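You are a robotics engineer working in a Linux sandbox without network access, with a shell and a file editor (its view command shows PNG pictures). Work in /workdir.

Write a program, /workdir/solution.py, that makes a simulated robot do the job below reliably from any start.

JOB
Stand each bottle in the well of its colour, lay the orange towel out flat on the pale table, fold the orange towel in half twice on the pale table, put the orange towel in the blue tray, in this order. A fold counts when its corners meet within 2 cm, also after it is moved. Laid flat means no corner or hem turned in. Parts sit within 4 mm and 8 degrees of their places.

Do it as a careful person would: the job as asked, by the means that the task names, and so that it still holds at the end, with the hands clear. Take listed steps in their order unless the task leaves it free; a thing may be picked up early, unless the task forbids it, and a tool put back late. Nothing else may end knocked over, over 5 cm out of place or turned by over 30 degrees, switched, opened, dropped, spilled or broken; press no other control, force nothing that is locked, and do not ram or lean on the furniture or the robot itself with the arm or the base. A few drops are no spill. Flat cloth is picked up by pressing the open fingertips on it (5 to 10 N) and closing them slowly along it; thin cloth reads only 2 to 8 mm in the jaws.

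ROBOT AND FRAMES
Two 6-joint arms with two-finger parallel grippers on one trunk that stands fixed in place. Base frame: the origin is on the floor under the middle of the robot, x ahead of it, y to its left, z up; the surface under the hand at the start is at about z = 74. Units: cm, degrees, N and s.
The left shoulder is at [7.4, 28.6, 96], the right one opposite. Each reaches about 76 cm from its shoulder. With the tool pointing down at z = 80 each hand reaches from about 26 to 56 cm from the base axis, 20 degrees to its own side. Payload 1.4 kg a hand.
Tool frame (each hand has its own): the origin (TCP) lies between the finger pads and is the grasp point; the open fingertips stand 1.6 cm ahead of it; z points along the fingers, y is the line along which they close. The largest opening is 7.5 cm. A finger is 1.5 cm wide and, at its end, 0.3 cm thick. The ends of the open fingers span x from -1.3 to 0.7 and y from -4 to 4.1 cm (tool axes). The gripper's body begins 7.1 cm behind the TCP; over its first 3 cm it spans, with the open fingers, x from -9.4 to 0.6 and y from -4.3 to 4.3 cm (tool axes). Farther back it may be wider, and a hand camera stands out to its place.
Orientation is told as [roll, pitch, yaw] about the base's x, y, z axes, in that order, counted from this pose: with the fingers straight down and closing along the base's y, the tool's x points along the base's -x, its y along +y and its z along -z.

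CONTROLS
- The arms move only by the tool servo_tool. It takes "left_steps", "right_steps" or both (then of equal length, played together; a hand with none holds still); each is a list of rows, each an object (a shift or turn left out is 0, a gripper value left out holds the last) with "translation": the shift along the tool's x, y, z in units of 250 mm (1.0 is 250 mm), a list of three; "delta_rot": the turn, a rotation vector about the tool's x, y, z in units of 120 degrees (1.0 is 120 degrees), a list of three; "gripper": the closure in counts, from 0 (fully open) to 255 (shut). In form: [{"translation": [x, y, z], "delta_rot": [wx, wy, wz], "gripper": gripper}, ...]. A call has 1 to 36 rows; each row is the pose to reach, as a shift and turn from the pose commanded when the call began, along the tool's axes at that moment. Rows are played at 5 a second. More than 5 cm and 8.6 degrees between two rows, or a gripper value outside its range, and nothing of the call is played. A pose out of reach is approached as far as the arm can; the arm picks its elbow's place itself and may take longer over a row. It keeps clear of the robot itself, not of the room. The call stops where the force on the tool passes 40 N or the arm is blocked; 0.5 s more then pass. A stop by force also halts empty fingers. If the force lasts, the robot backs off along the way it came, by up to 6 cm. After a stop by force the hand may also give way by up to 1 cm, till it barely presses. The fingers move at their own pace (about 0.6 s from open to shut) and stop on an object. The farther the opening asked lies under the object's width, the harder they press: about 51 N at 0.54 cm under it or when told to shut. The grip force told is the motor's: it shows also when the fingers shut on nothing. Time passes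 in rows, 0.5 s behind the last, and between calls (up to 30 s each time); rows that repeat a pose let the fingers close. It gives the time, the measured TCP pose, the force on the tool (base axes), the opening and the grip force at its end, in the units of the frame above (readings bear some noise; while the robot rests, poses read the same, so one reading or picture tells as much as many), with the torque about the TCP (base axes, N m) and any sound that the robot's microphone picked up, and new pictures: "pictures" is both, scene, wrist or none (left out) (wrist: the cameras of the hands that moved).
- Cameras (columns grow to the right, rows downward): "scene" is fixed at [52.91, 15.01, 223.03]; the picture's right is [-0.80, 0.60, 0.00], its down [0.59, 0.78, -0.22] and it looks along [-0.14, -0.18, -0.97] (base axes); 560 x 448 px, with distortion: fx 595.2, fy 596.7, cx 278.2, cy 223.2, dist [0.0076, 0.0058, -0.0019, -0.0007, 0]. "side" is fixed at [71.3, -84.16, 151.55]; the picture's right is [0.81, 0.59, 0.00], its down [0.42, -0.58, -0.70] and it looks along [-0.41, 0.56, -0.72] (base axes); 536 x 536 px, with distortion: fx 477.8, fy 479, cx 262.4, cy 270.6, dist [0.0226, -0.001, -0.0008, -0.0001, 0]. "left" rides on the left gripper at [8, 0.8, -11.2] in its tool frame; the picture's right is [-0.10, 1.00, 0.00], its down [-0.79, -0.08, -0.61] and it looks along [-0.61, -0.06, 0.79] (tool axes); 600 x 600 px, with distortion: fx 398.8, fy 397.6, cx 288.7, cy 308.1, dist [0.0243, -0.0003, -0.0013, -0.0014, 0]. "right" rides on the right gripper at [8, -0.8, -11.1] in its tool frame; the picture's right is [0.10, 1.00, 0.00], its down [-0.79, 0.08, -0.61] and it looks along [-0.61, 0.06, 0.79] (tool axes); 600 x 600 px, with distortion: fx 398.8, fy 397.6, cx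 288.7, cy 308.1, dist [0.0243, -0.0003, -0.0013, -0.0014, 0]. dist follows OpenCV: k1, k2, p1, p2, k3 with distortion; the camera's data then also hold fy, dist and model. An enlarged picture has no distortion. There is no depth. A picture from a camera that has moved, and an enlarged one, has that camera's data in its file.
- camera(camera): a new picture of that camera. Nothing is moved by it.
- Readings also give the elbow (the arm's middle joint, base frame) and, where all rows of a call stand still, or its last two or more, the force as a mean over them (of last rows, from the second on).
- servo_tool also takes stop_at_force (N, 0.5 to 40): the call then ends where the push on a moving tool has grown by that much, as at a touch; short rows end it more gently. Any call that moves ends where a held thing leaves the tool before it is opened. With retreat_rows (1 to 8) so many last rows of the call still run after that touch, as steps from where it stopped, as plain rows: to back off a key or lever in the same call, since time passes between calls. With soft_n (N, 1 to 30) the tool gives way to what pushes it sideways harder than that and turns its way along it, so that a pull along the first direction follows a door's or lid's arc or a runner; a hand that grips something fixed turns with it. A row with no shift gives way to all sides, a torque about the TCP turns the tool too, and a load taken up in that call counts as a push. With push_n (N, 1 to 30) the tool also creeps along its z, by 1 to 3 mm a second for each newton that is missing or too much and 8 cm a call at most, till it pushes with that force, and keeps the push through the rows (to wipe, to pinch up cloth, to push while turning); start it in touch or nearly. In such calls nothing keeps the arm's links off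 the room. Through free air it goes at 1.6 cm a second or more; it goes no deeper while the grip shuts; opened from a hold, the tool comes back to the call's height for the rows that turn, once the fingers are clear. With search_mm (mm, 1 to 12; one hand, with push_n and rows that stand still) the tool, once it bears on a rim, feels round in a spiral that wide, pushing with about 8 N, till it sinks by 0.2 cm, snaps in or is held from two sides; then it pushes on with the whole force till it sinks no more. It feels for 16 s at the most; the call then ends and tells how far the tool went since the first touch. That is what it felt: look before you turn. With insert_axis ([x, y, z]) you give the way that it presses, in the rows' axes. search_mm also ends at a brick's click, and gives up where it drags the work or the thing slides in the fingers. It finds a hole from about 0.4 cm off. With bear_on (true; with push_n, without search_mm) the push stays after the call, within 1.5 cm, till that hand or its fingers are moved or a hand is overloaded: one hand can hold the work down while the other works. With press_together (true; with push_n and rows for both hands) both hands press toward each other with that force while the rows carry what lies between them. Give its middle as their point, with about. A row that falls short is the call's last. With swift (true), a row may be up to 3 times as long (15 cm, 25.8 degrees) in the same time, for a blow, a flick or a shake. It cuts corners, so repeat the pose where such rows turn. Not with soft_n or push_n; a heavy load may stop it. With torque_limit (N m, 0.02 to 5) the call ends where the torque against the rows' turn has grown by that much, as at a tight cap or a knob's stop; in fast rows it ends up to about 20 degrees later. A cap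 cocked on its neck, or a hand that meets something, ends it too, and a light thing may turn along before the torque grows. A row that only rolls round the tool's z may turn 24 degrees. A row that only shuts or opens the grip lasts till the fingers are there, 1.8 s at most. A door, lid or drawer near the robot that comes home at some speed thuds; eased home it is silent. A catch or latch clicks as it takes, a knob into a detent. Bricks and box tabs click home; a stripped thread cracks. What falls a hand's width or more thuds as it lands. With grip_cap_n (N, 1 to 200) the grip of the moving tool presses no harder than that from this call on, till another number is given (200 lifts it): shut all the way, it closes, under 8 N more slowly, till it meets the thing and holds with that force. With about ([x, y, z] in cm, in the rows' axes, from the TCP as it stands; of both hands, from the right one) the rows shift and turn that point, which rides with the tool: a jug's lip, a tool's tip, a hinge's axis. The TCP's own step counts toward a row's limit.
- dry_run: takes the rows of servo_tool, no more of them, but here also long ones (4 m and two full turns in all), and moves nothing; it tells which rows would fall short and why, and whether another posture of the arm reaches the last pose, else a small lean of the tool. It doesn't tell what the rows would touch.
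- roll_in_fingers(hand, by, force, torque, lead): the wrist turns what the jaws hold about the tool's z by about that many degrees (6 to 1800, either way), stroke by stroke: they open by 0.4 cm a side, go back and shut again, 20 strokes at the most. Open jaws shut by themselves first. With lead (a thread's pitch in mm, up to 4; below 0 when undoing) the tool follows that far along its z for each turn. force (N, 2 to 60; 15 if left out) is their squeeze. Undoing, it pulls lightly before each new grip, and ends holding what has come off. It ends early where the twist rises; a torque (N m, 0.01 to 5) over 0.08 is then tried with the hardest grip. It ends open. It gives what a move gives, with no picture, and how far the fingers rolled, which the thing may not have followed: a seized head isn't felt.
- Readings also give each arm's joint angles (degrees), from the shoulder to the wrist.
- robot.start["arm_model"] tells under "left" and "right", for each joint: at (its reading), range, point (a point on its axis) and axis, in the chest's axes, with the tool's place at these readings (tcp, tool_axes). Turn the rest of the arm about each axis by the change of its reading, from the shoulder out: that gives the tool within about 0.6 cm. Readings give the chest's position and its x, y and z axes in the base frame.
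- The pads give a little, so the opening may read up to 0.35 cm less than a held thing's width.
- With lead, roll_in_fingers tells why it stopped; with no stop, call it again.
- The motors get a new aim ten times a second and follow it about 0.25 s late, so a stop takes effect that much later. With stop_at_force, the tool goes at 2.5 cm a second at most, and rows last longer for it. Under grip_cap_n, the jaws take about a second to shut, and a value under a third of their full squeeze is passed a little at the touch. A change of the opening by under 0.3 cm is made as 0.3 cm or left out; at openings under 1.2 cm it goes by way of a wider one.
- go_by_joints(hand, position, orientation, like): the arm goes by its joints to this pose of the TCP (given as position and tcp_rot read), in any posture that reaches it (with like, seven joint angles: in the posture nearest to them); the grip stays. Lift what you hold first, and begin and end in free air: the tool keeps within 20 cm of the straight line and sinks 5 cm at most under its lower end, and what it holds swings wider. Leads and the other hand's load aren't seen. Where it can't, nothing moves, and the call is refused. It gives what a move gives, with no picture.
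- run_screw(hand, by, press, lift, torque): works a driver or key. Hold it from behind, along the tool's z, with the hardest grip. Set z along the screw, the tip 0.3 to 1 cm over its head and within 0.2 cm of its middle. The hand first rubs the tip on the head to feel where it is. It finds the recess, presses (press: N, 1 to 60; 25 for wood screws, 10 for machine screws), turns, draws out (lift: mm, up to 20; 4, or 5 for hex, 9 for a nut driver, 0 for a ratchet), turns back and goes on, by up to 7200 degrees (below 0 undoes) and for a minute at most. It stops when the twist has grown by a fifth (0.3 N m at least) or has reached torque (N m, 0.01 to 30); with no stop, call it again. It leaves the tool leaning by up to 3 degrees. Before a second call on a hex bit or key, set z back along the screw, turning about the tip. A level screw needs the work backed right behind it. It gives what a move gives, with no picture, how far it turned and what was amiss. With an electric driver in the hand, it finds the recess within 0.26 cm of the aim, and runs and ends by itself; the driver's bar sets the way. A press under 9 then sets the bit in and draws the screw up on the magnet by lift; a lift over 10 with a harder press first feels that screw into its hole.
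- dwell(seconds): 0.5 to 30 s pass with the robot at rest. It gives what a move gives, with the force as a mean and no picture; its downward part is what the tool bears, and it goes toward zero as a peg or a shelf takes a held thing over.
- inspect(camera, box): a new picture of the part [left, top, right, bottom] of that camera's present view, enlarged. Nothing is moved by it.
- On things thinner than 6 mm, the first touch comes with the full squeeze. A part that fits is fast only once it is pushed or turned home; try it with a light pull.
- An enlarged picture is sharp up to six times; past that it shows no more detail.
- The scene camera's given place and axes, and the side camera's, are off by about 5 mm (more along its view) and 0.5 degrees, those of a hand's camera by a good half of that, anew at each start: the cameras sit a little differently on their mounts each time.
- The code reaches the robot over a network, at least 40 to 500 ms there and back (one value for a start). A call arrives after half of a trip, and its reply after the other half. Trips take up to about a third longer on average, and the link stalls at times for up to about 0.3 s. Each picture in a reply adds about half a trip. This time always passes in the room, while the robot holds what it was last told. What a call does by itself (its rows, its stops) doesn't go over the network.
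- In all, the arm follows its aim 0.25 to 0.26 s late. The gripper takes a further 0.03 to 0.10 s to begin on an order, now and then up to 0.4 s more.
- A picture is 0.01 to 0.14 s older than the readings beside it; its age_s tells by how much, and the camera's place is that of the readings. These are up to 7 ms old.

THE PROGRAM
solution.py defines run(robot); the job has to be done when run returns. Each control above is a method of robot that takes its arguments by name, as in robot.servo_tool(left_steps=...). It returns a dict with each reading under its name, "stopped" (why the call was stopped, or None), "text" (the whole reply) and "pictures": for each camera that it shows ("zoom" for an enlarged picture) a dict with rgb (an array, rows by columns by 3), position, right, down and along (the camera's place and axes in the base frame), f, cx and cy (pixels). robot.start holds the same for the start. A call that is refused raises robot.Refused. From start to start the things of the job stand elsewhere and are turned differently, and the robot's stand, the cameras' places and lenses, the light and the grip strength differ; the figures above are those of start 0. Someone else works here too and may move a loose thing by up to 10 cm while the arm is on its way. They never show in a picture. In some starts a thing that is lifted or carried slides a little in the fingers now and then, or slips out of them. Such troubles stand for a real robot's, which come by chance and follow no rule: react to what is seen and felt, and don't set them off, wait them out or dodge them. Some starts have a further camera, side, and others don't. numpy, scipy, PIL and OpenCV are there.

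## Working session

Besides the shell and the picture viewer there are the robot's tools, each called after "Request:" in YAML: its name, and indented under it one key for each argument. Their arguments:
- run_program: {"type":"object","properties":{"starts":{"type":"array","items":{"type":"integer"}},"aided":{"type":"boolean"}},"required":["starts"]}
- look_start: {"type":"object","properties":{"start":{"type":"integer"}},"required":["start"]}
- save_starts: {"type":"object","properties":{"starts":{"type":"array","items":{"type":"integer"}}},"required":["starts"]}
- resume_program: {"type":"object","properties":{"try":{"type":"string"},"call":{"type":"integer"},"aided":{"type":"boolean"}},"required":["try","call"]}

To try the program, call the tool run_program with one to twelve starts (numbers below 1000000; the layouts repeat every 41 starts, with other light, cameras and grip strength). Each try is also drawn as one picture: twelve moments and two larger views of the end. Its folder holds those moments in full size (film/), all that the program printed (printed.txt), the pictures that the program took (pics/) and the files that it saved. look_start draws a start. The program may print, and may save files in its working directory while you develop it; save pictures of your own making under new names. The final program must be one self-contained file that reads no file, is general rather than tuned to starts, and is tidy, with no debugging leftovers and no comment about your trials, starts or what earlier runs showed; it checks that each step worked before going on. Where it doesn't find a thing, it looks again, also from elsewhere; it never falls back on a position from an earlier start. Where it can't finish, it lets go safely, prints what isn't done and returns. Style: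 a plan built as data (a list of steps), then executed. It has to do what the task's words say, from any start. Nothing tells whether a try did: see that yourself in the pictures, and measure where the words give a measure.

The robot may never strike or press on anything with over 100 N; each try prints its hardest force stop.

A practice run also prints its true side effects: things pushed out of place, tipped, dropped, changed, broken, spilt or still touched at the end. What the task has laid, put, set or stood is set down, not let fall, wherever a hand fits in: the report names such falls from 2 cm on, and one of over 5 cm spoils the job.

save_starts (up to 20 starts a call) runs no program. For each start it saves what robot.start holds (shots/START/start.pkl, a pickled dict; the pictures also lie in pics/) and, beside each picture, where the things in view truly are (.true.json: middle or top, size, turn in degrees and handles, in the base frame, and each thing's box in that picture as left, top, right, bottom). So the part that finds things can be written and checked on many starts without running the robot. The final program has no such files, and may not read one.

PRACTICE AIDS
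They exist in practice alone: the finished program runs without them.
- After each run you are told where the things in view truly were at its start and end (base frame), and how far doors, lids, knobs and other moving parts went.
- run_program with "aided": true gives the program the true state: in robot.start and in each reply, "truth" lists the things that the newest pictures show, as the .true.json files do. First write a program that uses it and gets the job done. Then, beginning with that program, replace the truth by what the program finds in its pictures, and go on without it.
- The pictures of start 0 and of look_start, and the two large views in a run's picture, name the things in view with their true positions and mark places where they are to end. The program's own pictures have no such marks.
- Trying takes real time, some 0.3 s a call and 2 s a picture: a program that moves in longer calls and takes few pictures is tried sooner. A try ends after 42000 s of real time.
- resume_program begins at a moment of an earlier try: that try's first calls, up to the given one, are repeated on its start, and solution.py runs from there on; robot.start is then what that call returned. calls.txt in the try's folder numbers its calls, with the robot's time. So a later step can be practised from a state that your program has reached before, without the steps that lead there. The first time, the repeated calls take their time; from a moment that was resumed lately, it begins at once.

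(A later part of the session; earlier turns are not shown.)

```bash
cd /workdir; cat src/p5_bottles.py
```

```text
# ---------------------------------------------------------------- bottles

BOTTLE_SQUEEZE = 40
PAD = np.array([0.0, 0.0, 0.8])
YAWS = np.arange(0, 360, 15)

# The hand, the tool's pose in the bottle's frame, the jaws' opening and where the bottle goes.
Transfer = namedtuple("Transfer", "hand grip opening place")
Held = namedtuple("Held", "hand colour grip")


def joined(a, b):
    """Pose b, given in the frame of pose a, in the base frame."""
    return Pose(a.p + (a.R @ b.p[..., None])[..., 0], a.R @ b.R)


def inverted(pose):
    return Pose(-pose.p @ pose.R, pose.R.T)


def grip_at(height, R):
    return Pose(height * UP - R @ PAD, R)


def aloft(pose):
    return Pose(at_height(pose.p, TRAVEL_Z + 2.5), pose.R)


def search_table(rig, room):
    """Find the wall and the towel; gives points that take in the bottles and their holder."""
    clear_view(rig, Grid((17, -15), (55, 55), 4).points(), room.obstacles())
    view, points = rig.look(TABLE.corners()), TABLE.points()
    room.wall = room.wall or find_wall(view)

    def where(mask):
        return points[morph(mask_from_above(view, mask, TABLE), cv2.MORPH_OPEN, 2)][::7]

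    room.cloth = where(coloured(view, "orange") & broad_patches(view, "orange"))
    white = (norm(tint(view)) < 0.12) & (view.rgb[..., 1] * view.balance[1] > 100)
    things = where(np.any([coloured(view, colour) for colour in COLOURS] + [white], axis=0)
                   & ~broad_patches(view, "pale blue"))
    things = things[np.all((things[:, :2] > [16, -35]) & (things[:, :2] < 72), axis=1)
                    & (local(room.wall, things)[:, 1] < -0.8) & ~behind_arms(rig, things)]
    if not len(things):
        raise Trouble("the bottles are not in sight")
    return (things[:, None] + circle(5, count=8)).reshape(-1, 3)


def survey_bench(rig, room):
    """Find the holder, the board and the bottles in a scene view."""
    raise_hands(rig, room.obstacles())
    if len(room.bottles) < len(COLOURS):
        extent = search_table(rig, room)
    else:
        extent = np.vstack([bottle.p + circle(11, count=8) for bottle in room.bottles.values()]
                           + [placed(room.holder.pose, rectangle(34, 16))])
    clear_view(rig, extent[extent[:, 0] > 16], room.obstacles())
    view = rig.look(extent)
    room.bottles = {}
    room.holder = find_holder(view)
    room.board = find_board(view, room.holder)
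    for colour in COLOURS:
        if not room.held or colour != room.held.colour:
            with contextlib.suppress(Trouble):
                room.bottles[colour] = find_bottle(view, room, colour)


def reach_cost(rig, hand, poses, obstacles, opening):
    """The cost of coming down to these poses from above."""
    rise = aloft(poses).p - poses.p
    return sum(weight * awkwardness(rig, hand, shifted(poses, share * rise), obstacles, opening)
               for share, weight in ((0, 1), (0.35, 0.2), (1, 0.5)))


def plan_transfer(rig, room, colour, leans, spins, height, places, place_costs=0.0):
    """The cost of the easiest way to take a bottle to one of these places, and that way."""
    obstacles, openings, plans = room.obstacles(but=[colour]), (5.0, 3.8), []
    for hand, lean in itertools.product(HANDS, leans):
        grips = grip_at(height, attitude(spins, lean))
        picks = joined(room.bottles[colour], grips)
        taking = np.array([reach_cost(rig, hand, picks, obstacles, opening) + 5 - opening
                           for opening in openings])
        if np.isinf(taking.min()):
            continue
        ends = joined(places, chosen(grips, 0))
        total = (taking[..., None] + reach_cost(rig, hand, ends, obstacles, 3.9) + place_costs
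                 + (norm(inverse(hand, picks)[:, None] - inverse(hand, ends)) / 200) ** 2)
        wide, k, m = np.unravel_index(total.argmin(), total.shape)
        place = joined(chosen(ends, m), inverted(chosen(grips, k)))
        plans.append((total.min() + ((lean - np.median(leans)) / 25) ** 2 + 2 * (hand == "right"),
                      Transfer(hand, chosen(grips, k), openings[wide], place)))
    return min(plans, key=lambda plan: plan[0], default=(np.inf, None))


def dark(view):
    return morph((view.rgb * view.balance).max(-1) < 75, cv2.MORPH_OPEN, 2)


def see_bottle(view, room, colour):
    """The misfit and the pose of a resting bottle in a hand camera's view."""
    guess = room.bottles[colour]
    region = np.vstack([circle(BOTTLE_RADIUS + 3, z) for z in (-2, BOTTLE_HEIGHT + 2)])
    mask = bottle_mask(view, colour, room.holder, placed(guess, region))
    others = [morph(coloured(view, other), cv2.MORPH_OPEN, 7) for other in COLOURS if other != colour]
    misfit, seen = refit_bottle(view, mask, guess, np.any([dark(view) & ~mask] + others, axis=0))
    dbg("before grip", colour, misfit, seen.p - guess.p); dbg_bottle(view, mask, seen, room)  #dbg
    return misfit, seen


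def holds_bottle(rig, room):
    return bool(room.held) and 2.3 < rig.arms[room.held.hand].opening < 3.2


def fetch_bottle(rig, room, colour, transfer):
    """Pick a bottle up and bring it high over its place."""
    hand, bottle = transfer.hand, room.bottles[colour]
    make_way(rig, opposite(hand), room.obstacles())
    pick = joined(bottle, transfer.grip)
    approach(rig, {hand: aloft(pick)}, room.obstacles(), opening=transfer.opening)
    if not rig.arms[hand].camera.shows(local(aloft(pick), placed(bottle, BOTTLE)), 25).all():
        rig.go(hand, shifted(pick, (5.5 if stands(bottle) else 3.5) * UP))
    misfit, seen = see_bottle(rig.hand_view(hand), room, colour)
    pick = joined(seen, transfer.grip)
    gap = clearance(hand, pick, room.obstacles(but=[colour]), transfer.opening)
    if misfit > 0.6 or norm(seen.p - bottle.p) > 3 or min(gap + 0.5, rig.arms[hand].slack(pick)) < 0:
        raise Trouble(f"the {colour} bottle is not where it was")
    descend(rig, hand, pick, 0.3)
    rig.set_jaws([hand], 0.0, rest=2, grip_cap_n=BOTTLE_SQUEEZE)
    if rig.arms[hand].opening > 2.9:
        rig.call("dwell", seconds=0.7)
    room.held = Held(hand, colour, joined(inverted(seen), rig.arms[hand].pose))
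    if not holds_bottle(rig, room):
        raise Trouble(f"the {hand} hand missed the {colour} bottle")
    del room.bottles[colour]
    rig.go(hand, shifted(pick, 1.5 * UP), aloft(pick))
    approach(rig, {hand: aloft(joined(transfer.place, transfer.grip))}, room.obstacles())


def held_pose(rig, room):
    if not holds_bottle(rig, room):
        raise Trouble(f"the {room.held.colour} bottle has left the {room.held.hand} hand")
    return joined(rig.arms[room.held.hand].pose, inverted(room.held.grip))


def lower_bottle(rig, room, place, up):
    """Lower the held bottle to the level of a place or to a touch; gives how far it stays above."""
    hand, arm = room.held.hand, rig.arms[room.held.hand]
    above = (held_pose(rig, room).p - place.p) @ up
    for level in np.linspace(above, -0.1, 2 + int(max(above, 0) / 1.6))[1:]:
        stopped = rig.move({hand: [shifted(arm.aim, (level - above) * up)]}, speed=3, loaded=True)
        above = (held_pose(rig, room).p - place.p) @ up
        dbg("lowered", level, local(place, held_pose(rig, room).p))  #dbg
        if above > level + (0.25 if arm.force[2] > 7 else 0.45):
            if not stopped:
                rig.move({hand: [shifted(arm.aim, (above - level - 0.1) * up)]}, loaded=True)
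            break
    return above


def release_bottle(rig, room, place):
    hand, room.bottles[room.held.colour] = room.held.hand, place
    rig.set_jaws([hand], 3.9, grip_cap_n=200, loaded=True)
    room.held = None
    rig.move({hand: [shifted(rig.arms[hand].aim, z * UP) for z in (1.5, 4.5)]})
    raise_hands(rig, room.obstacles(), [hand])


def set_bottle_down(rig, room, place):
    descend(rig, room.held.hand, shifted(joined(place, room.held.grip), 1.2 * UP), 0.5)
    lower_bottle(rig, room, place, UP)
    release_bottle(rig, room, place)


def sight_well(rig, room):
    """Fit the holder in the hand's camera, from where the hand and its load do not hide the well."""
    hand, colour, _ = room.held
    view, start = rig.hand_view(hand), rig.arms[hand].aim
    shifts = combinations(*[(0, -3, 3, -6, 6, -9, 9)] * 2, (0, 5)).T
    ring = placed(room.over_well(colour, 0), circle(RING_RADIUS))
    load = np.vstack([placed(held_pose(rig, room), BOTTLE), rig.arms[hand].tip])
    rows = view.pixel(ring - shifts[:, None])[..., 1]
    seen = (view.shows(ring - shifts[:, None], 10) & (rows < view.pixel(load)[:, 1].min())).mean(1)
    if seen[0] < 0.6:
        poses = Pose(start.p + shifts, np.tile(start.R, (len(shifts), 1, 1)))
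        cost = awkwardness(rig, hand, poses, room.obstacles(), 3.0) + norm(shifts) - 40 * seen
        rig.go(hand, chosen(poses, cost.argmin()))
        view = rig.hand_view(hand)
        rig.go(hand, start)
    room.holder = fit_holder(view, room.holder)


def insert_bottle(rig, room, colour):
    """Take a standing bottle to its well, and see that it stands there."""
    over_well = partial(room.over_well, colour)
    cost, transfer = plan_transfer(rig, room, colour, range(-50, 51, 10), YAWS, 4.4,
                                   stacked([over_well(-WELL_DEPTH, yaw) for yaw in YAWS]))
    if np.isinf(cost):
        raise Trouble(f"no grip takes the {colour} bottle to its well")
    hand, arm = transfer.hand, rig.arms[transfer.hand]
    facing = bearing(transfer.place.R[:, 0] @ room.holder.pose.R)
    dbg("INSERT", colour, cost, hand, transfer.grip.R[:, 2], transfer.opening)  #dbg
    fetch_bottle(rig, room, colour, transfer)
    sight_well(rig, room)
    descend(rig, hand, joined(over_well(1.2, facing), room.held.grip), 0.5)
    with contextlib.suppress(Trouble):
        room.holder = fit_holder(rig.hand_view(hand), room.holder)
    rig.settle(hand, joined(over_well(0.6, facing), room.held.grip), 0.1)
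    dbg("aligned", local(over_well(0), held_pose(rig, room).p))  #dbg
    seat, up = over_well(-WELL_DEPTH), room.holder.pose.R[:, 2]
    if lower_bottle(rig, room, seat, up) > 0.8:
        rig.move({hand: [arm.aim]}, rest=2, push_n=6, search_mm=6,
                 insert_axis=(-up @ arm.aim.R).tolist())
        dbg("SEARCHED", local(over_well(0), held_pose(rig, room).p))  #dbg
    if local(seat, held_pose(rig, room).p)[2] > 1.6:
        raise Trouble(f"the {colour} bottle does not go into its well")
    release_bottle(rig, room, seat)
    if not shows_seated(rig.hand_view(hand), room, colour):
        survey_bench(rig, room)


def free_places(room, colour, near, upright):
    """Poses in which a bottle can be put down with room around it, and a cost for each."""
    radius = BOTTLE_RADIUS if upright else BOTTLE_HEIGHT / 2
    spots = Grid((23, -6), (52, 56), 3).points().reshape(-1, 3)
    grounds = room.ground(spots[:, None] + circle(radius + 1.2, count=12))
    spots = at_height(spots, grounds[:, 0])
    gap = np.min([box_distance(box, spots + 2 * UP) for box in room.obstacles(but=[colour, "board"])]
                 + [room.off_towel(spots)], axis=0)
    cost = 4 * np.clip(1 - (gap - radius) / 7, 0, 1) ** 2 + (norm(spots - near) / 40) ** 2
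    fit = (np.ptp(grounds, axis=1) == 0) & (gap > radius + 1.5)
    spot, yaw = combinations(np.flatnonzero(fit), YAWS[::2]).astype(int)
    if upright:
        return Pose(spots[spot], turn_by(yaw[:, None] * UP)), cost[spot]
    return lying_pose(spots[spot], yaw), cost[spot]


def park_bottle(rig, room):
    """Put the held bottle down on a free place."""
    (hand, colour, grip), now = room.held, held_pose(rig, room)
    places, costs = free_places(room, colour, now.p, stands(now))
    costs += reach_cost(rig, hand, joined(places, grip), room.obstacles(), 3.9)
    if np.isinf(costs.min()):
        raise Trouble(f"there is no place to put the {colour} bottle down")
    place = chosen(places, costs.argmin())
    approach(rig, {hand: aloft(joined(place, grip))}, room.obstacles())
    set_bottle_down(rig, room, place)


def part_bottles(rig, room, colour):
    """Open the fingers in the groove between a lying bottle and its neighbour."""
    middles = {name: placed(bottle, 3 * UP) for name, bottle in room.bottles.items()
               if not stands(bottle)}
    pair = sorted(middles, key=lambda name: norm(middles[name] - middles[colour]))[:2]
    groove = np.mean([middles[name] for name in pair], axis=0) + 1.05 * UP
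    flip, lean = combinations((0, 180), range(-40, 41, 10))
    poses = tip_pose(groove, attitude(bearing(room.bottles[colour].R[:, 2]) + flip, lean))
    costs = {hand: awkwardness(rig, hand, poses, room.obstacles(but=pair), 3.0) + (lean / 25) ** 2
             for hand in HANDS}
    hand = min(HANDS, key=lambda name: costs[name].min())
    if not 2 < norm(middles[pair[0]] - middles[pair[-1]]) < 4.8 or np.isinf(costs[hand].min()):
        raise Trouble(f"the {colour} bottle lies where no hand can take it")
    pose = chosen(poses, costs[hand].argmin())
    make_way(rig, opposite(hand), room.obstacles())
    approach(rig, {hand: aloft(pose)}, room.obstacles(), opening=0.0)
    descend(rig, hand, shifted(pose, 1.2 * UP), 0.2)
    pose = shifted(rig.arms[hand].aim, -1.2 * UP)
    rig.go(hand, pose, opening=[0, 0, 1.3, 1.7, 2.1, 2.5, 2.9], loaded=True)
    rig.hand_view(hand)  #dbg
    rig.go(hand, aloft(pose))
    survey_bench(rig, room)


def plan_righting(rig, room, colour):
    """How to stand a lying bottle on a free place, or else lay it where that can be done."""
    def best(leans, height, places, costs):
        few = np.argsort(costs)[:900]
        return min((plan_transfer(rig, room, colour, sign * leans, [spin], height,
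                                  chosen(places, few), costs[few])
                    for sign, spin in ((1, 0), (-1, 180))), key=lambda plan: plan[0])

    near = room.bottles[colour].p
    cost, transfer = best(np.arange(36, 61, 6), 4.4, *free_places(room, colour, near, True))
    if cost < 12:
        return cost, transfer
    places, costs = free_places(room, colour, near, False)
    later = np.min([reach_cost(rig, hand, joined(places, grip_at(4.4, R)),
                               room.obstacles(but=[colour]), 5.0) + (hand == "right")
                    for hand in HANDS for R in (attitude(0, 54), attitude(180, -48))], axis=0)
    return best(np.arange(60, 121, 15), 3.0, places, costs + 2 * later)


def seat_bottle(rig, room, colour):
    """Stand a bottle in its well, by way of other places if it lies."""
    for _ in range(4):
        if colour not in room.bottles:
            raise Trouble(f"the {colour} bottle is not in sight")
        if stands(room.bottles[colour]):
            insert_bottle(rig, room, colour)
            return
        cost, transfer = plan_righting(rig, room, colour)
        if np.isinf(cost):
            dbg("PART", colour)  #dbg
            part_bottles(rig, room, colour)
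        else:
            dbg("STAND", colour, cost, transfer.hand, transfer.grip.R[:, 2], transfer.opening, transfer.place.p, stands(transfer.place))  #dbg
            fetch_bottle(rig, room, colour, transfer)
            set_bottle_down(rig, room, transfer.place)


def all_seated(room):
    return all(map(room.seated, COLOURS))


def seat_next_bottle(rig, room):
    """A well by the wall comes first, then standing bottles, then those with few neighbours."""
    def rank(colour):
        bottle = room.bottles.get(colour)
        if not bottle:
            return 9
        if local(room.wall, room.over_well(colour, 0).p)[1] > -7.5:
            return -1
        return 0 if stands(bottle) else sum(norm(other.p - bottle.p) < 4.5
                                            for other in room.bottles.values())

    colour = min(itertools.filterfalse(room.seated, COLOURS),
                 key=lambda colour: (room.tries[colour] // 2, rank(colour)))
    room.tries[colour] += 1
    seat_bottle(rig, room, colour)
    if all_seated(room):
        survey_bench(rig, room)
```

```bash
cd /workdir; for s in 12 14 15 17 18; do echo "== $s"; grep -E "STEP|TROUBLE|MISHAP|LAID|span|TOWEL|\] tip|caught" runs/061_start$s/log.txt | cut -c1-170 | sed 's/TRUE.*//' | head -50; done
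```

```text
== 12
[0 0s] STEP calibrate the arms and the cameras 1
[21 29s] STEP find the bottles' holder 1
[24 33s] STEP find the towel and the tray 1
[27 40s] TOWEL area 348.72 at [ 42.17 -19.03] -38.25 sides [17.32 17.69 10.75 20.08] ragged 4.56 flaws [11.3, 7.6, 6.2, 280.9, 50.3, 31.5, 28.1, 19.5, 16.9, 2.9, 10.4]
[27 40s] STEP make room for the towel 1
[36 55s] TOWEL area 369.39 at [ 41.67 -19.51] 27.9 sides [15.14 19.34 14.98 18.56] ragged 5.12 flaws [37.7, 5.3, 6.9, 248.5, 32.0, 23.3, 17.1, 17.8, 2.4, 10.6]
[36 55s] STEP lay the towel out flat 1
[36 55s] tip right [ 36.96 -27.19  75.4 ] 83 0.06
[56 105s] caught 41.07 0.32 
[72 135s] caught 51.65 0.29 
[84 162s] tip right [ 38.4  -22.06  75.4 ] 57 0.0
[107 215s] caught 25.58 0.0 
[122 245s] caught 24.84 0.0 
[137 274s] caught 24.12 0.23 
[155 312s] caught 53.54 0.23 
[167 339s] tip right [ 31.81 -22.51  75.4 ] 36 0.0
== 14
[0 0s] STEP calibrate the arms and the cameras 1
[21 25s] STEP find the bottles' holder 1
[24 28s] STEP find the towel and the tray 1
[27 36s] TOWEL area 367.26 at [ 43.29 -15.05] 10.28 sides [22.7  15.48 18.18 11.31] ragged 4.58 flaws [9.6, 22.5, 8.4, 15.0, 74.8, 49.8, 356.2, 33.9, 5.7, 11.5]
[27 36s] STEP make room for the towel 1
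[37 49s] TOWEL area 367.17 at [ 43.4  -14.94] 10.97 sides [22.67 15.97 17.62 11.45] ragged 4.58 flaws [9.2, 18.0, 8.0, 19.9, 82.2, 58.3, 349.4, 23.9, 6.9, 11.4]
[37 49s] STEP lay the towel out flat 1
[37 49s] tip right [ 37.77 -24.19  75.4 ] 15 0.0
[55 91s] caught 44.58 0.14 
[56 94s] MISHAP the left hand holds no cloth
[69 127s] caught 45.0 0.49 
[78 143s] MISHAP out of reach
[78 143s] TROUBLE out of reach
[86 159s] TOWEL area 292.49 at [ 41.48 -12.6 ] -12.5 sides [13.22 16.2  16.55 18.96] ragged 3.32 flaws [2.2, 7.3, 12.8, 58.9, 21.4, 27.2, 9.2, 2.5, 26.6, 22.2]
[86 159s] STEP lay the towel out flat 2
[86 159s] tip right [ 34.15 -13.81  75.4 ] 62 0.0
[107 202s] caught 34.53 0.16 
[108 209s] MISHAP the left hand holds no cloth
[123 247s] caught 34.09 0.31 
[140 278s] caught 55.6 0.09 
[153 300s] caught 54.92 0.27 
[165 324s] tip right [ 40.02 -22.91  75.4 ] 42 0.0
== 15
[0 0s] STEP calibrate the arms and the cameras 1
[21 24s] STEP find the bottles' holder 1
[24 28s] STEP find the towel and the tray 1
[26 28s] TOWEL area 359.04 at [ 41.46 -17.17] 12.1 sides [26.82 18.89 14.78 12.49] ragged 6.18 flaws [26.4, 12.4, 4.2, 13.5, 0.4, 33.2, 6.0, 1.2, 9.3, 15.7, 8.6, 0.5, 14.
[26 28s] STEP lay the towel out flat 1
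[26 28s] tip right [35.57 -9.96 75.4 ] -81 inf
[26 28s] tip right [ 36.94 -10.03  75.4 ] -34 inf
[26 28s] tip right [ 34.22 -10.38  75.4 ] -130 0.0
[44 79s] caught 50.69 0.48 
[57 105s] MISHAP no tip of the towel is in reach
[69 133s] caught 50.33 0.3 
[81 159s] tip left [34.01 -2.11 75.4 ] -36 0.16
[88 176s] span 18.6 25.8
[96 192s] LAID shake_out
[99 197s] TOWEL area 678.01 at [52.86 -8.04] -3.29 sides [29.92 19.21 31.35 22.38] ragged 3.06 flaws [16.4, 4.3, 85.6, 12.1, 1.1, 0.2]
[99 197s] STEP lay the towel out flat 2
[118 235s] LAID draw_out
[121 240s] TOWEL area 1323.83 at [ 41.87 -13.15] -4.73 sides [28.89 41.48 29.77 44.58] ragged 2.65 flaws [16.0, 8.2, 0.1, 0.2, 1.0]
[121 240s] STEP lay the towel out flat 3
[121 240s] tip left [22.97  0.08 75.4 ] -50 4.16
[137 274s] caught 47.29 0.22 
[149 299s] tip right [ 34.69 -18.03  75.4 ] 52 0.0
[156 316s] span 17 25.35
[164 332s] LAID shake_out
[167 336s] TOWEL area 1011.89 at [ 48.93 -10.36] -4.73 sides [29.64 32.93 28.54 34.17] ragged 1.67 flaws [0.3, 1.8, 0.6, 26.9, 0.3]
[167 336s] STEP lay the towel out flat 4
== 17
[0 0s] STEP calibrate the arms and the cameras 1
[21 26s] STEP find the bottles' holder 1
[24 31s] STEP find the towel and the tray 1
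[27 38s] TOWEL area 371.67 at [39.43 -6.38] 19.85 sides [23.15 20.19 16.05 14.16] ragged 3.98 flaws [77.8, 40.6, 16.5, 1.1, 1.8, 4.5, 116.2, 6.5, 0.4, 12.8, 13.7]
[27 38s] STEP lay the towel out flat 1
[27 38s] tip right [ 42.79 -13.72  75.4 ] -174 1.05
[49 88s] caught 27.75 0.3 
[66 119s] caught 50.92 0.27 
[78 145s] tip right [ 34.66 -12.31  75.4 ] 54 0.0
[97 190s] caught 51.45 0.23 
[109 217s] tip left [34.68  3.34 75.4 ] -51 0.0
[116 235s] span 18.12 27.48
[123 251s] LAID shake_out
[126 256s] TOWEL area 989.15 at [46.91 -3.13] -5.72 sides [29.54 31.9  28.97 33.74] ragged 2.47 flaws [0.2, 34.2, 1.1, 1.5, 24.8, 0.1]
[126 256s] STEP lay the towel out flat 2
[145 296s] LAID draw_out
[148 300s] TOWEL area 1282.95 at [42.91 -6.74] -2.43 sides [28.64 43.23 29.95 43.07] ragged 0.54 flaws [1.1, 0.1, 0.4, 0.4]
[148 300s] STEP lay the towel out flat 3
== 18
[0 0s] STEP calibrate the arms and the cameras 1
[21 36s] STEP find the bottles' holder 1
[24 44s] STEP find the towel and the tray 1
[27 52s] TOWEL area 412.87 at [ 39.32 -17.41] 35.41 sides [16.88 21.57 15.87 19.55] ragged 6.07 flaws [7.9, 30.7, 15.9, 7.3, 25.9, 49.8, 72.7, 10.3, 0.8, 4.5]
[27 52s] STEP lay the towel out flat 1
[27 52s] tip right [ 38.97 -26.01  75.4 ] 46 0.0
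[44 94s] caught 40.67 0.27 
[60 134s] caught 51.82 0.27 
[72 164s] tip right [ 34.17 -18.35  75.4 ] 47 0.0
[91 213s] caught 49.73 0.27 
[102 237s] tip left [30.34 -8.71 75.4 ] -47 0.49
[109 257s] span 17.89 25.0
[116 274s] LAID shake_out
[119 279s] TOWEL area 945.21 at [ 48.23 -13.95] -4.17 sides [29.47 31.24 29.19 32.56] ragged 1.33 flaws [0.2, 6.1, 1.1, 0.1]
[119 279s] STEP lay the towel out flat 2
[138 326s] LAID draw_out
[141 332s] TOWEL area 1323.41 at [ 43.66 -18.63] -2.63 sides [29.12 43.93 29.16 44.48] ragged 0.96 flaws [0.8, 0.4, 0.5, 0.1]
[141 332s] STEP fold the towel in half 1
```

```bash
cd /workdir; cat dev/x5.py dev/x7.py dev/s.py dev/x4.py; cat src/tt.py src/all.py; cat dev/k.sh; nproc; free -g
```

```text
# x5.py RUNPREFIX 'log regex' d0 d1 cols size [names]: pictures from d0 to d1 calls after each matching log line
import sys,os,re,glob;sys.path.insert(0,'/workdir/dev');os.chdir('/tmp')
from s import *
a=sys.argv;I=[]
for pre in a[1].split(','):
  for d in sorted(glob.glob('/workdir/runs/'+pre+('' if 'start' in pre else '*'))):
    r=os.path.basename(d)
    for m in re.finditer(r'\[(\d+) \d+s\] +'+a[2],open(d+'/log.txt').read()):
        n=int(m[1]);I+=[(r[9:]+':%d%s'%(k,t[0]),im) for k,im,t in items(r,n+int(a[3]),n+int(a[4]),a[7:])]
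montage([i[1] for i in I],int(a[5]),'/workdir/viz/a.jpg',[i[0] for i in I],int(a[6]));print(len(I))
#!/usr/bin/env python3
# x7.py RUNNO starts cols size : around each 'span' line: side before, side at, top after
import sys,re;sys.path.insert(0,'/workdir/dev')
from s import *
I=[]
for st in sys.argv[2].split(','):
    r=f'{sys.argv[1]}_start{st}';L=open(f'/workdir/runs/{r}/log.txt').read().split('\n');A=items(r,0,9999,['side','scene'])
    for k,l in enumerate(L):
        m=re.match(r'\[(\d+) .*\] span (\S+) (\S+)',l)
        if not m: continue
        n=int(m[1]);print(st,l,[x for x in L[k:k+4] if 'TRUE' in x][:1])
        pick=[a for a in A if a[0]<n][-2:]+[a for a in A if a[0]>=n and a[2]=='side'][:1]+[a for a in A if n<a[0]<n+14 and a[2]=='top'][:1]
        pick+=[(0,np.zeros((9,9,3),np.uint8),'x')]*(4-len(pick))
        I+=[(f'{st}:{a[0]}',a[1]) for a in pick]
montage([i[1] for i in I],int(sys.argv[3]),'/workdir/viz/a.jpg',[i[0] for i in I],int(sys.argv[4]))
#!/usr/bin/env python3
# s.py run cols size first last [names]: views and side pictures in order; full scene views skipped
import sys,glob,os;sys.path.insert(0,'/workdir/dev');os.chdir('/tmp')
from v import *
import sol
def items(run,a,b,names=()):
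    I=[]
    for v in views(run):
        if not a<=v.n<=b or (names and v.name not in names): continue
        if v.name=='scene':
            c=v.point(np.array(v.rgb.shape[1::-1])/2,74);r=sol.norm(c-v.pose.p)*v.rgb.shape[0]/v.K[0,0]/2
            if r>42 and 'full' not in names: continue
            I.append((v.n,v.from_above(v.rgb,sol.Grid.around(c,r,r/250),74.6)[::-1,::-1],'top'))
        elif os.path.exists(f'/workdir/runs/{run}/d{v.n:03d}_low.jpg'): I.append((v.n,cv2.imread(f'/workdir/runs/{run}/d{v.n:03d}_low.jpg')[...,::-1],v.name[0]))
        elif v.pose.R[2,2]>-0.3: I.append((v.n,v.rgb[::-1,::-1],v.name[0]))
        else: I.append((v.n,v.rgb[30:480,75:525],v.name[0]))
    for f in glob.glob(f'/workdir/runs/{run}/d*_side.jpg'):
        n=int(os.path.basename(f)[1:].split('_')[0])
        if a<=n<=b and (not names or 'side' in names): I.append((n,cv2.imread(f)[...,::-1],'side'))
    return sorted(I,key=lambda i:i[0])
if __name__=='__main__':
    a=sys.argv;I=[(r.split('start')[1]+':%d%s'%(n,k[0]),im) for r in a[1].split(',') for n,im,k in items(r,int(a[4]),int(a[5]),a[6:])]
    montage([i[1] for i in I],int(a[2]),'/workdir/viz/a.jpg',[i[0] for i in I],int(a[3]));print(len(I))
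# x4.py RUNPREFIX 'step name' : top views at the end of that step
import sys,os,re,glob;sys.path.insert(0,'/workdir/dev');os.chdir('/tmp')
from v import *
from sol import *
I=[];N=[]
for d in sorted(glob.glob('/workdir/runs/'+sys.argv[1]+'*')):
    r=os.path.basename(d);V=views(r);log=open(d+'/log.txt').read()
    for m in re.finditer(r'STEP ('+sys.argv[2]+r') \d',log):
        k=re.search(r'\[(\d+) \d+s\] TOWEL',log[m.end():])
        if not k: continue
        S=[v for v in V if v.n==int(k[1])][0];o=find_towel(S,lambda p:p[:,0]<0).points
        I.append(S.from_above(S.rgb,Grid.around((o.min(0)+o.max(0))/2,np.ptp(o,axis=0).max()/2+1.5,.06),75)[::-1,::-1]);N.append(r[9:]+':'+k[1])
montage(I,int(sys.argv[3]),'/workdir/viz/a.jpg',N,int(sys.argv[4]))
PICS=True;CAP=300
def all_seated(room): return True
CAP=800
#!/bin/bash
# k.sh RUNNO: steps and towel states
for d in /workdir/runs/$1*; do echo "== $(basename $d)"; grep -A1 -E 'TOWEL' $d/log.txt | grep TRUE > /tmp/_t; grep -E 'STEP|TROUBLE|TOWEL|tray moved' -n $d/log.txt > /tmp/_a; grep -n -A1 TOWEL $d/log.txt | grep TRUE | sed -E 's/^([0-9]+)-.* top/\1:        top/' >> /tmp/_a; sort -n /tmp/_a | cut -d: -f2- | sed -E 's/np.float64//g; s/ +/ /g; s/\[ /[/g' | awk '/^ top/{printf "%s",$0;next}{printf "\n%s",$0}' | cut -c1-230; echo; grep -A8 Traceback $d/printed.txt; done
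2
               total        used        free      shared  buff/cache   available
Mem:               3           0           3           0           0           3
Swap:              0           0           0
```

```bash
cd /workdir; python3 dev/build.py tt; python3 dev/s.py 061_start12 8 240 36 170
```

```text
2713 lines
40
```

View /workdir/viz/a.jpg

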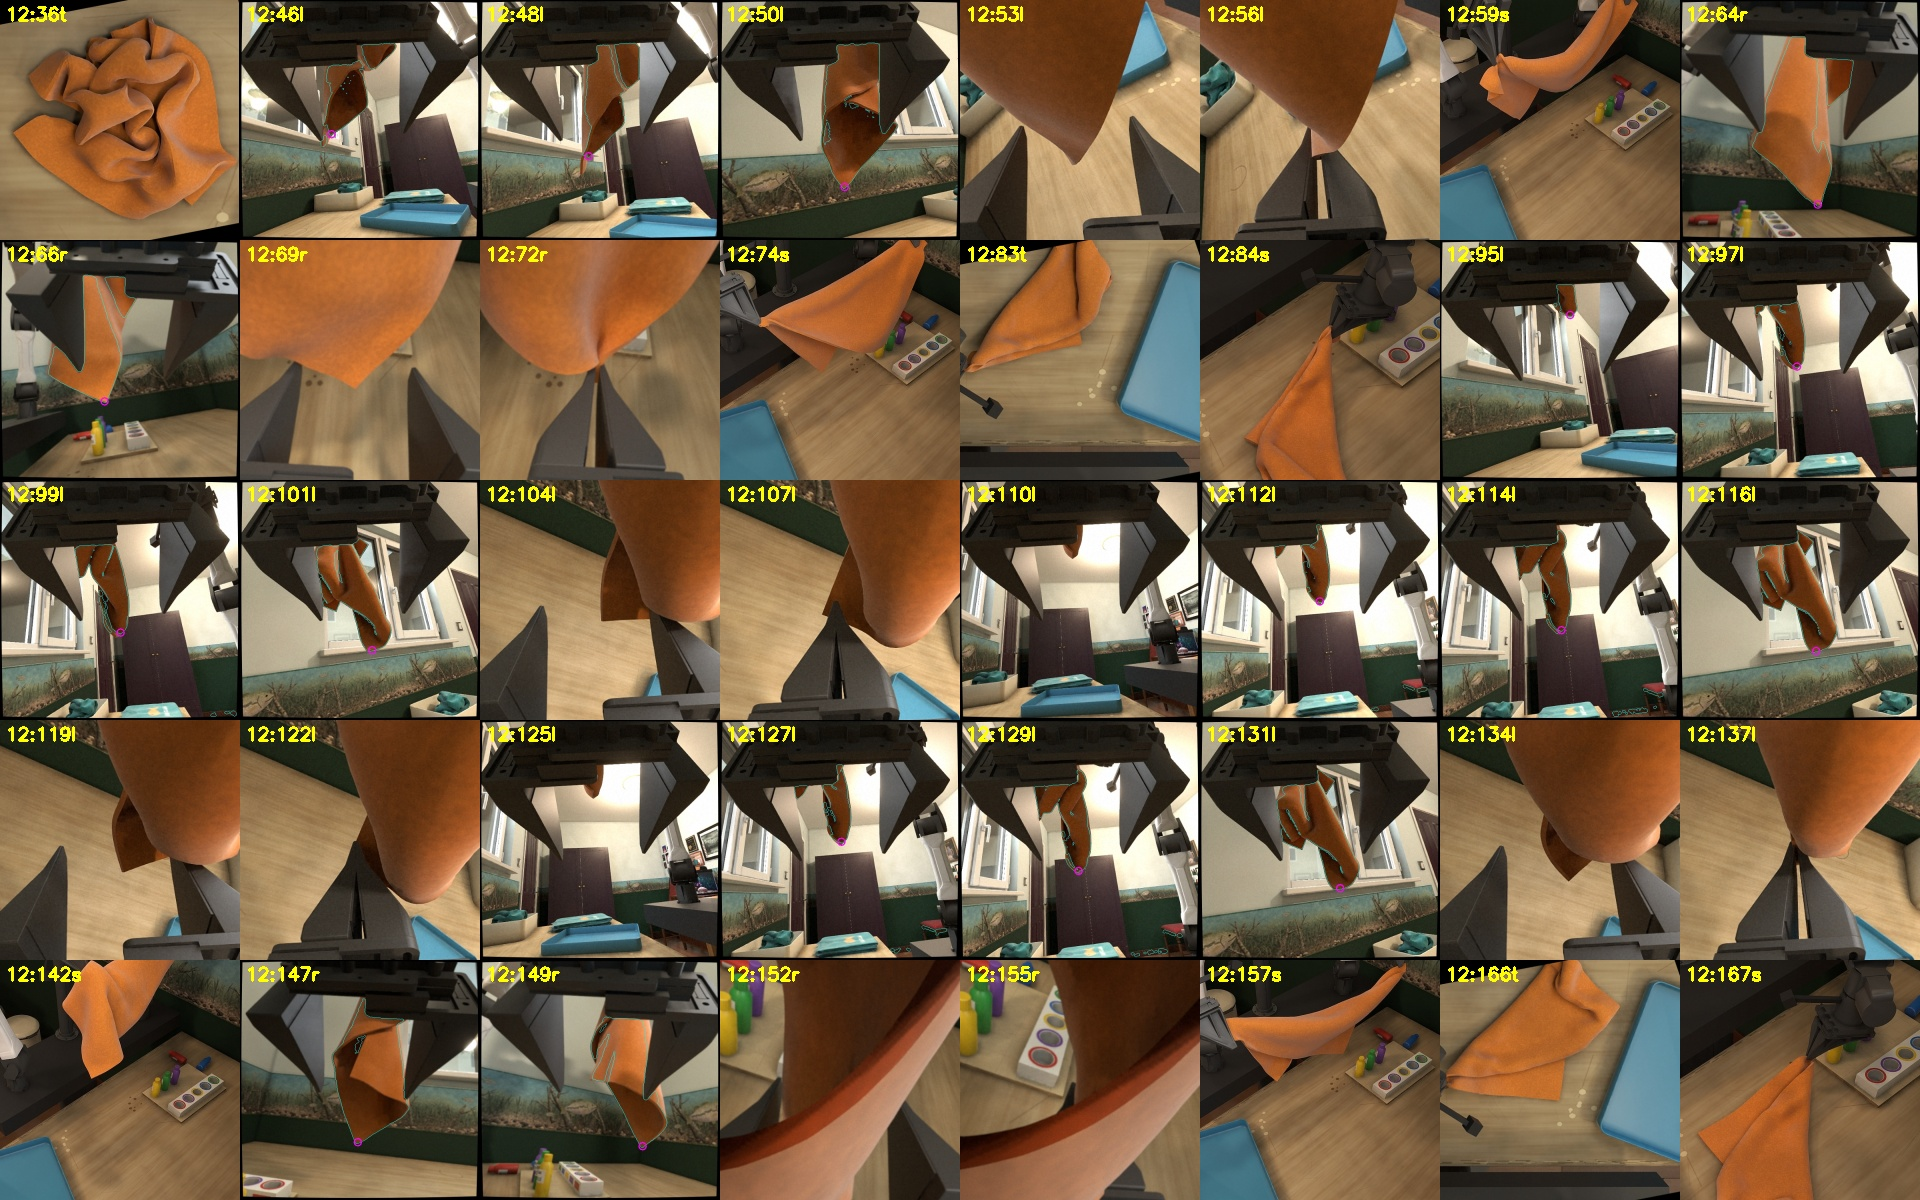

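```bash
cd /workdir; python3 dev/s.py 061_start14 8 240 36 170; grep -n -B6 -A2 "MISHAP out of reach" runs/061_start14/log.txt | cut -c1-330
```

```text
37
108-[75 137s] level pose right [37.71 -8.7  91.69] 60.0 72.0 0.0 0.71
109-[76 141s]    mv r tip [ 31.03 -20.45  95.3 ] err [ 0.05 -0.12  0.01] 0.35 F [ 1.  -0.8 -0.2] w 7.5   
110-[77 141s] lowest [ -6.11   1.61 -52.99] 0.02 [ 0.25  0.96 -0.13]
111-[77 141s]       TRUE [ 37.9  -9.6 119.1  35.9  -7.2 141.7  46.8  -2.4  98.2  33.5  -0.6  87.3] top 141.7 open 0.13 gaps03,12,01,23 [10.02 11.91  3.12 13.42]
112-[77 141s] level pose right [31.59 -7.08 87.7 ] 30.0 52.0 15.0 4.19
113-[78 143s]    mv r tip [ 22.62 -14.67  89.86] err [ 4.07 -1.15 -0.73] 19.63 F [ 1.7 -0.4  0.8] w 7.5   ["right hand out of reach, approached as far as the arm can: row 7 (row 7: the arm would meet the robot's body; short by 1.0 cm and 3.0 degrees)"]
114:[78 143s] MISHAP out of reach
115-[78 143s] TROUBLE out of reach
116-[79 144s]    mv r tip [ 22.62 -14.66  89.86] err [0.01 0.02 0.02] 0.11 F [0.5 0.1 0.3] w 5.01   
```

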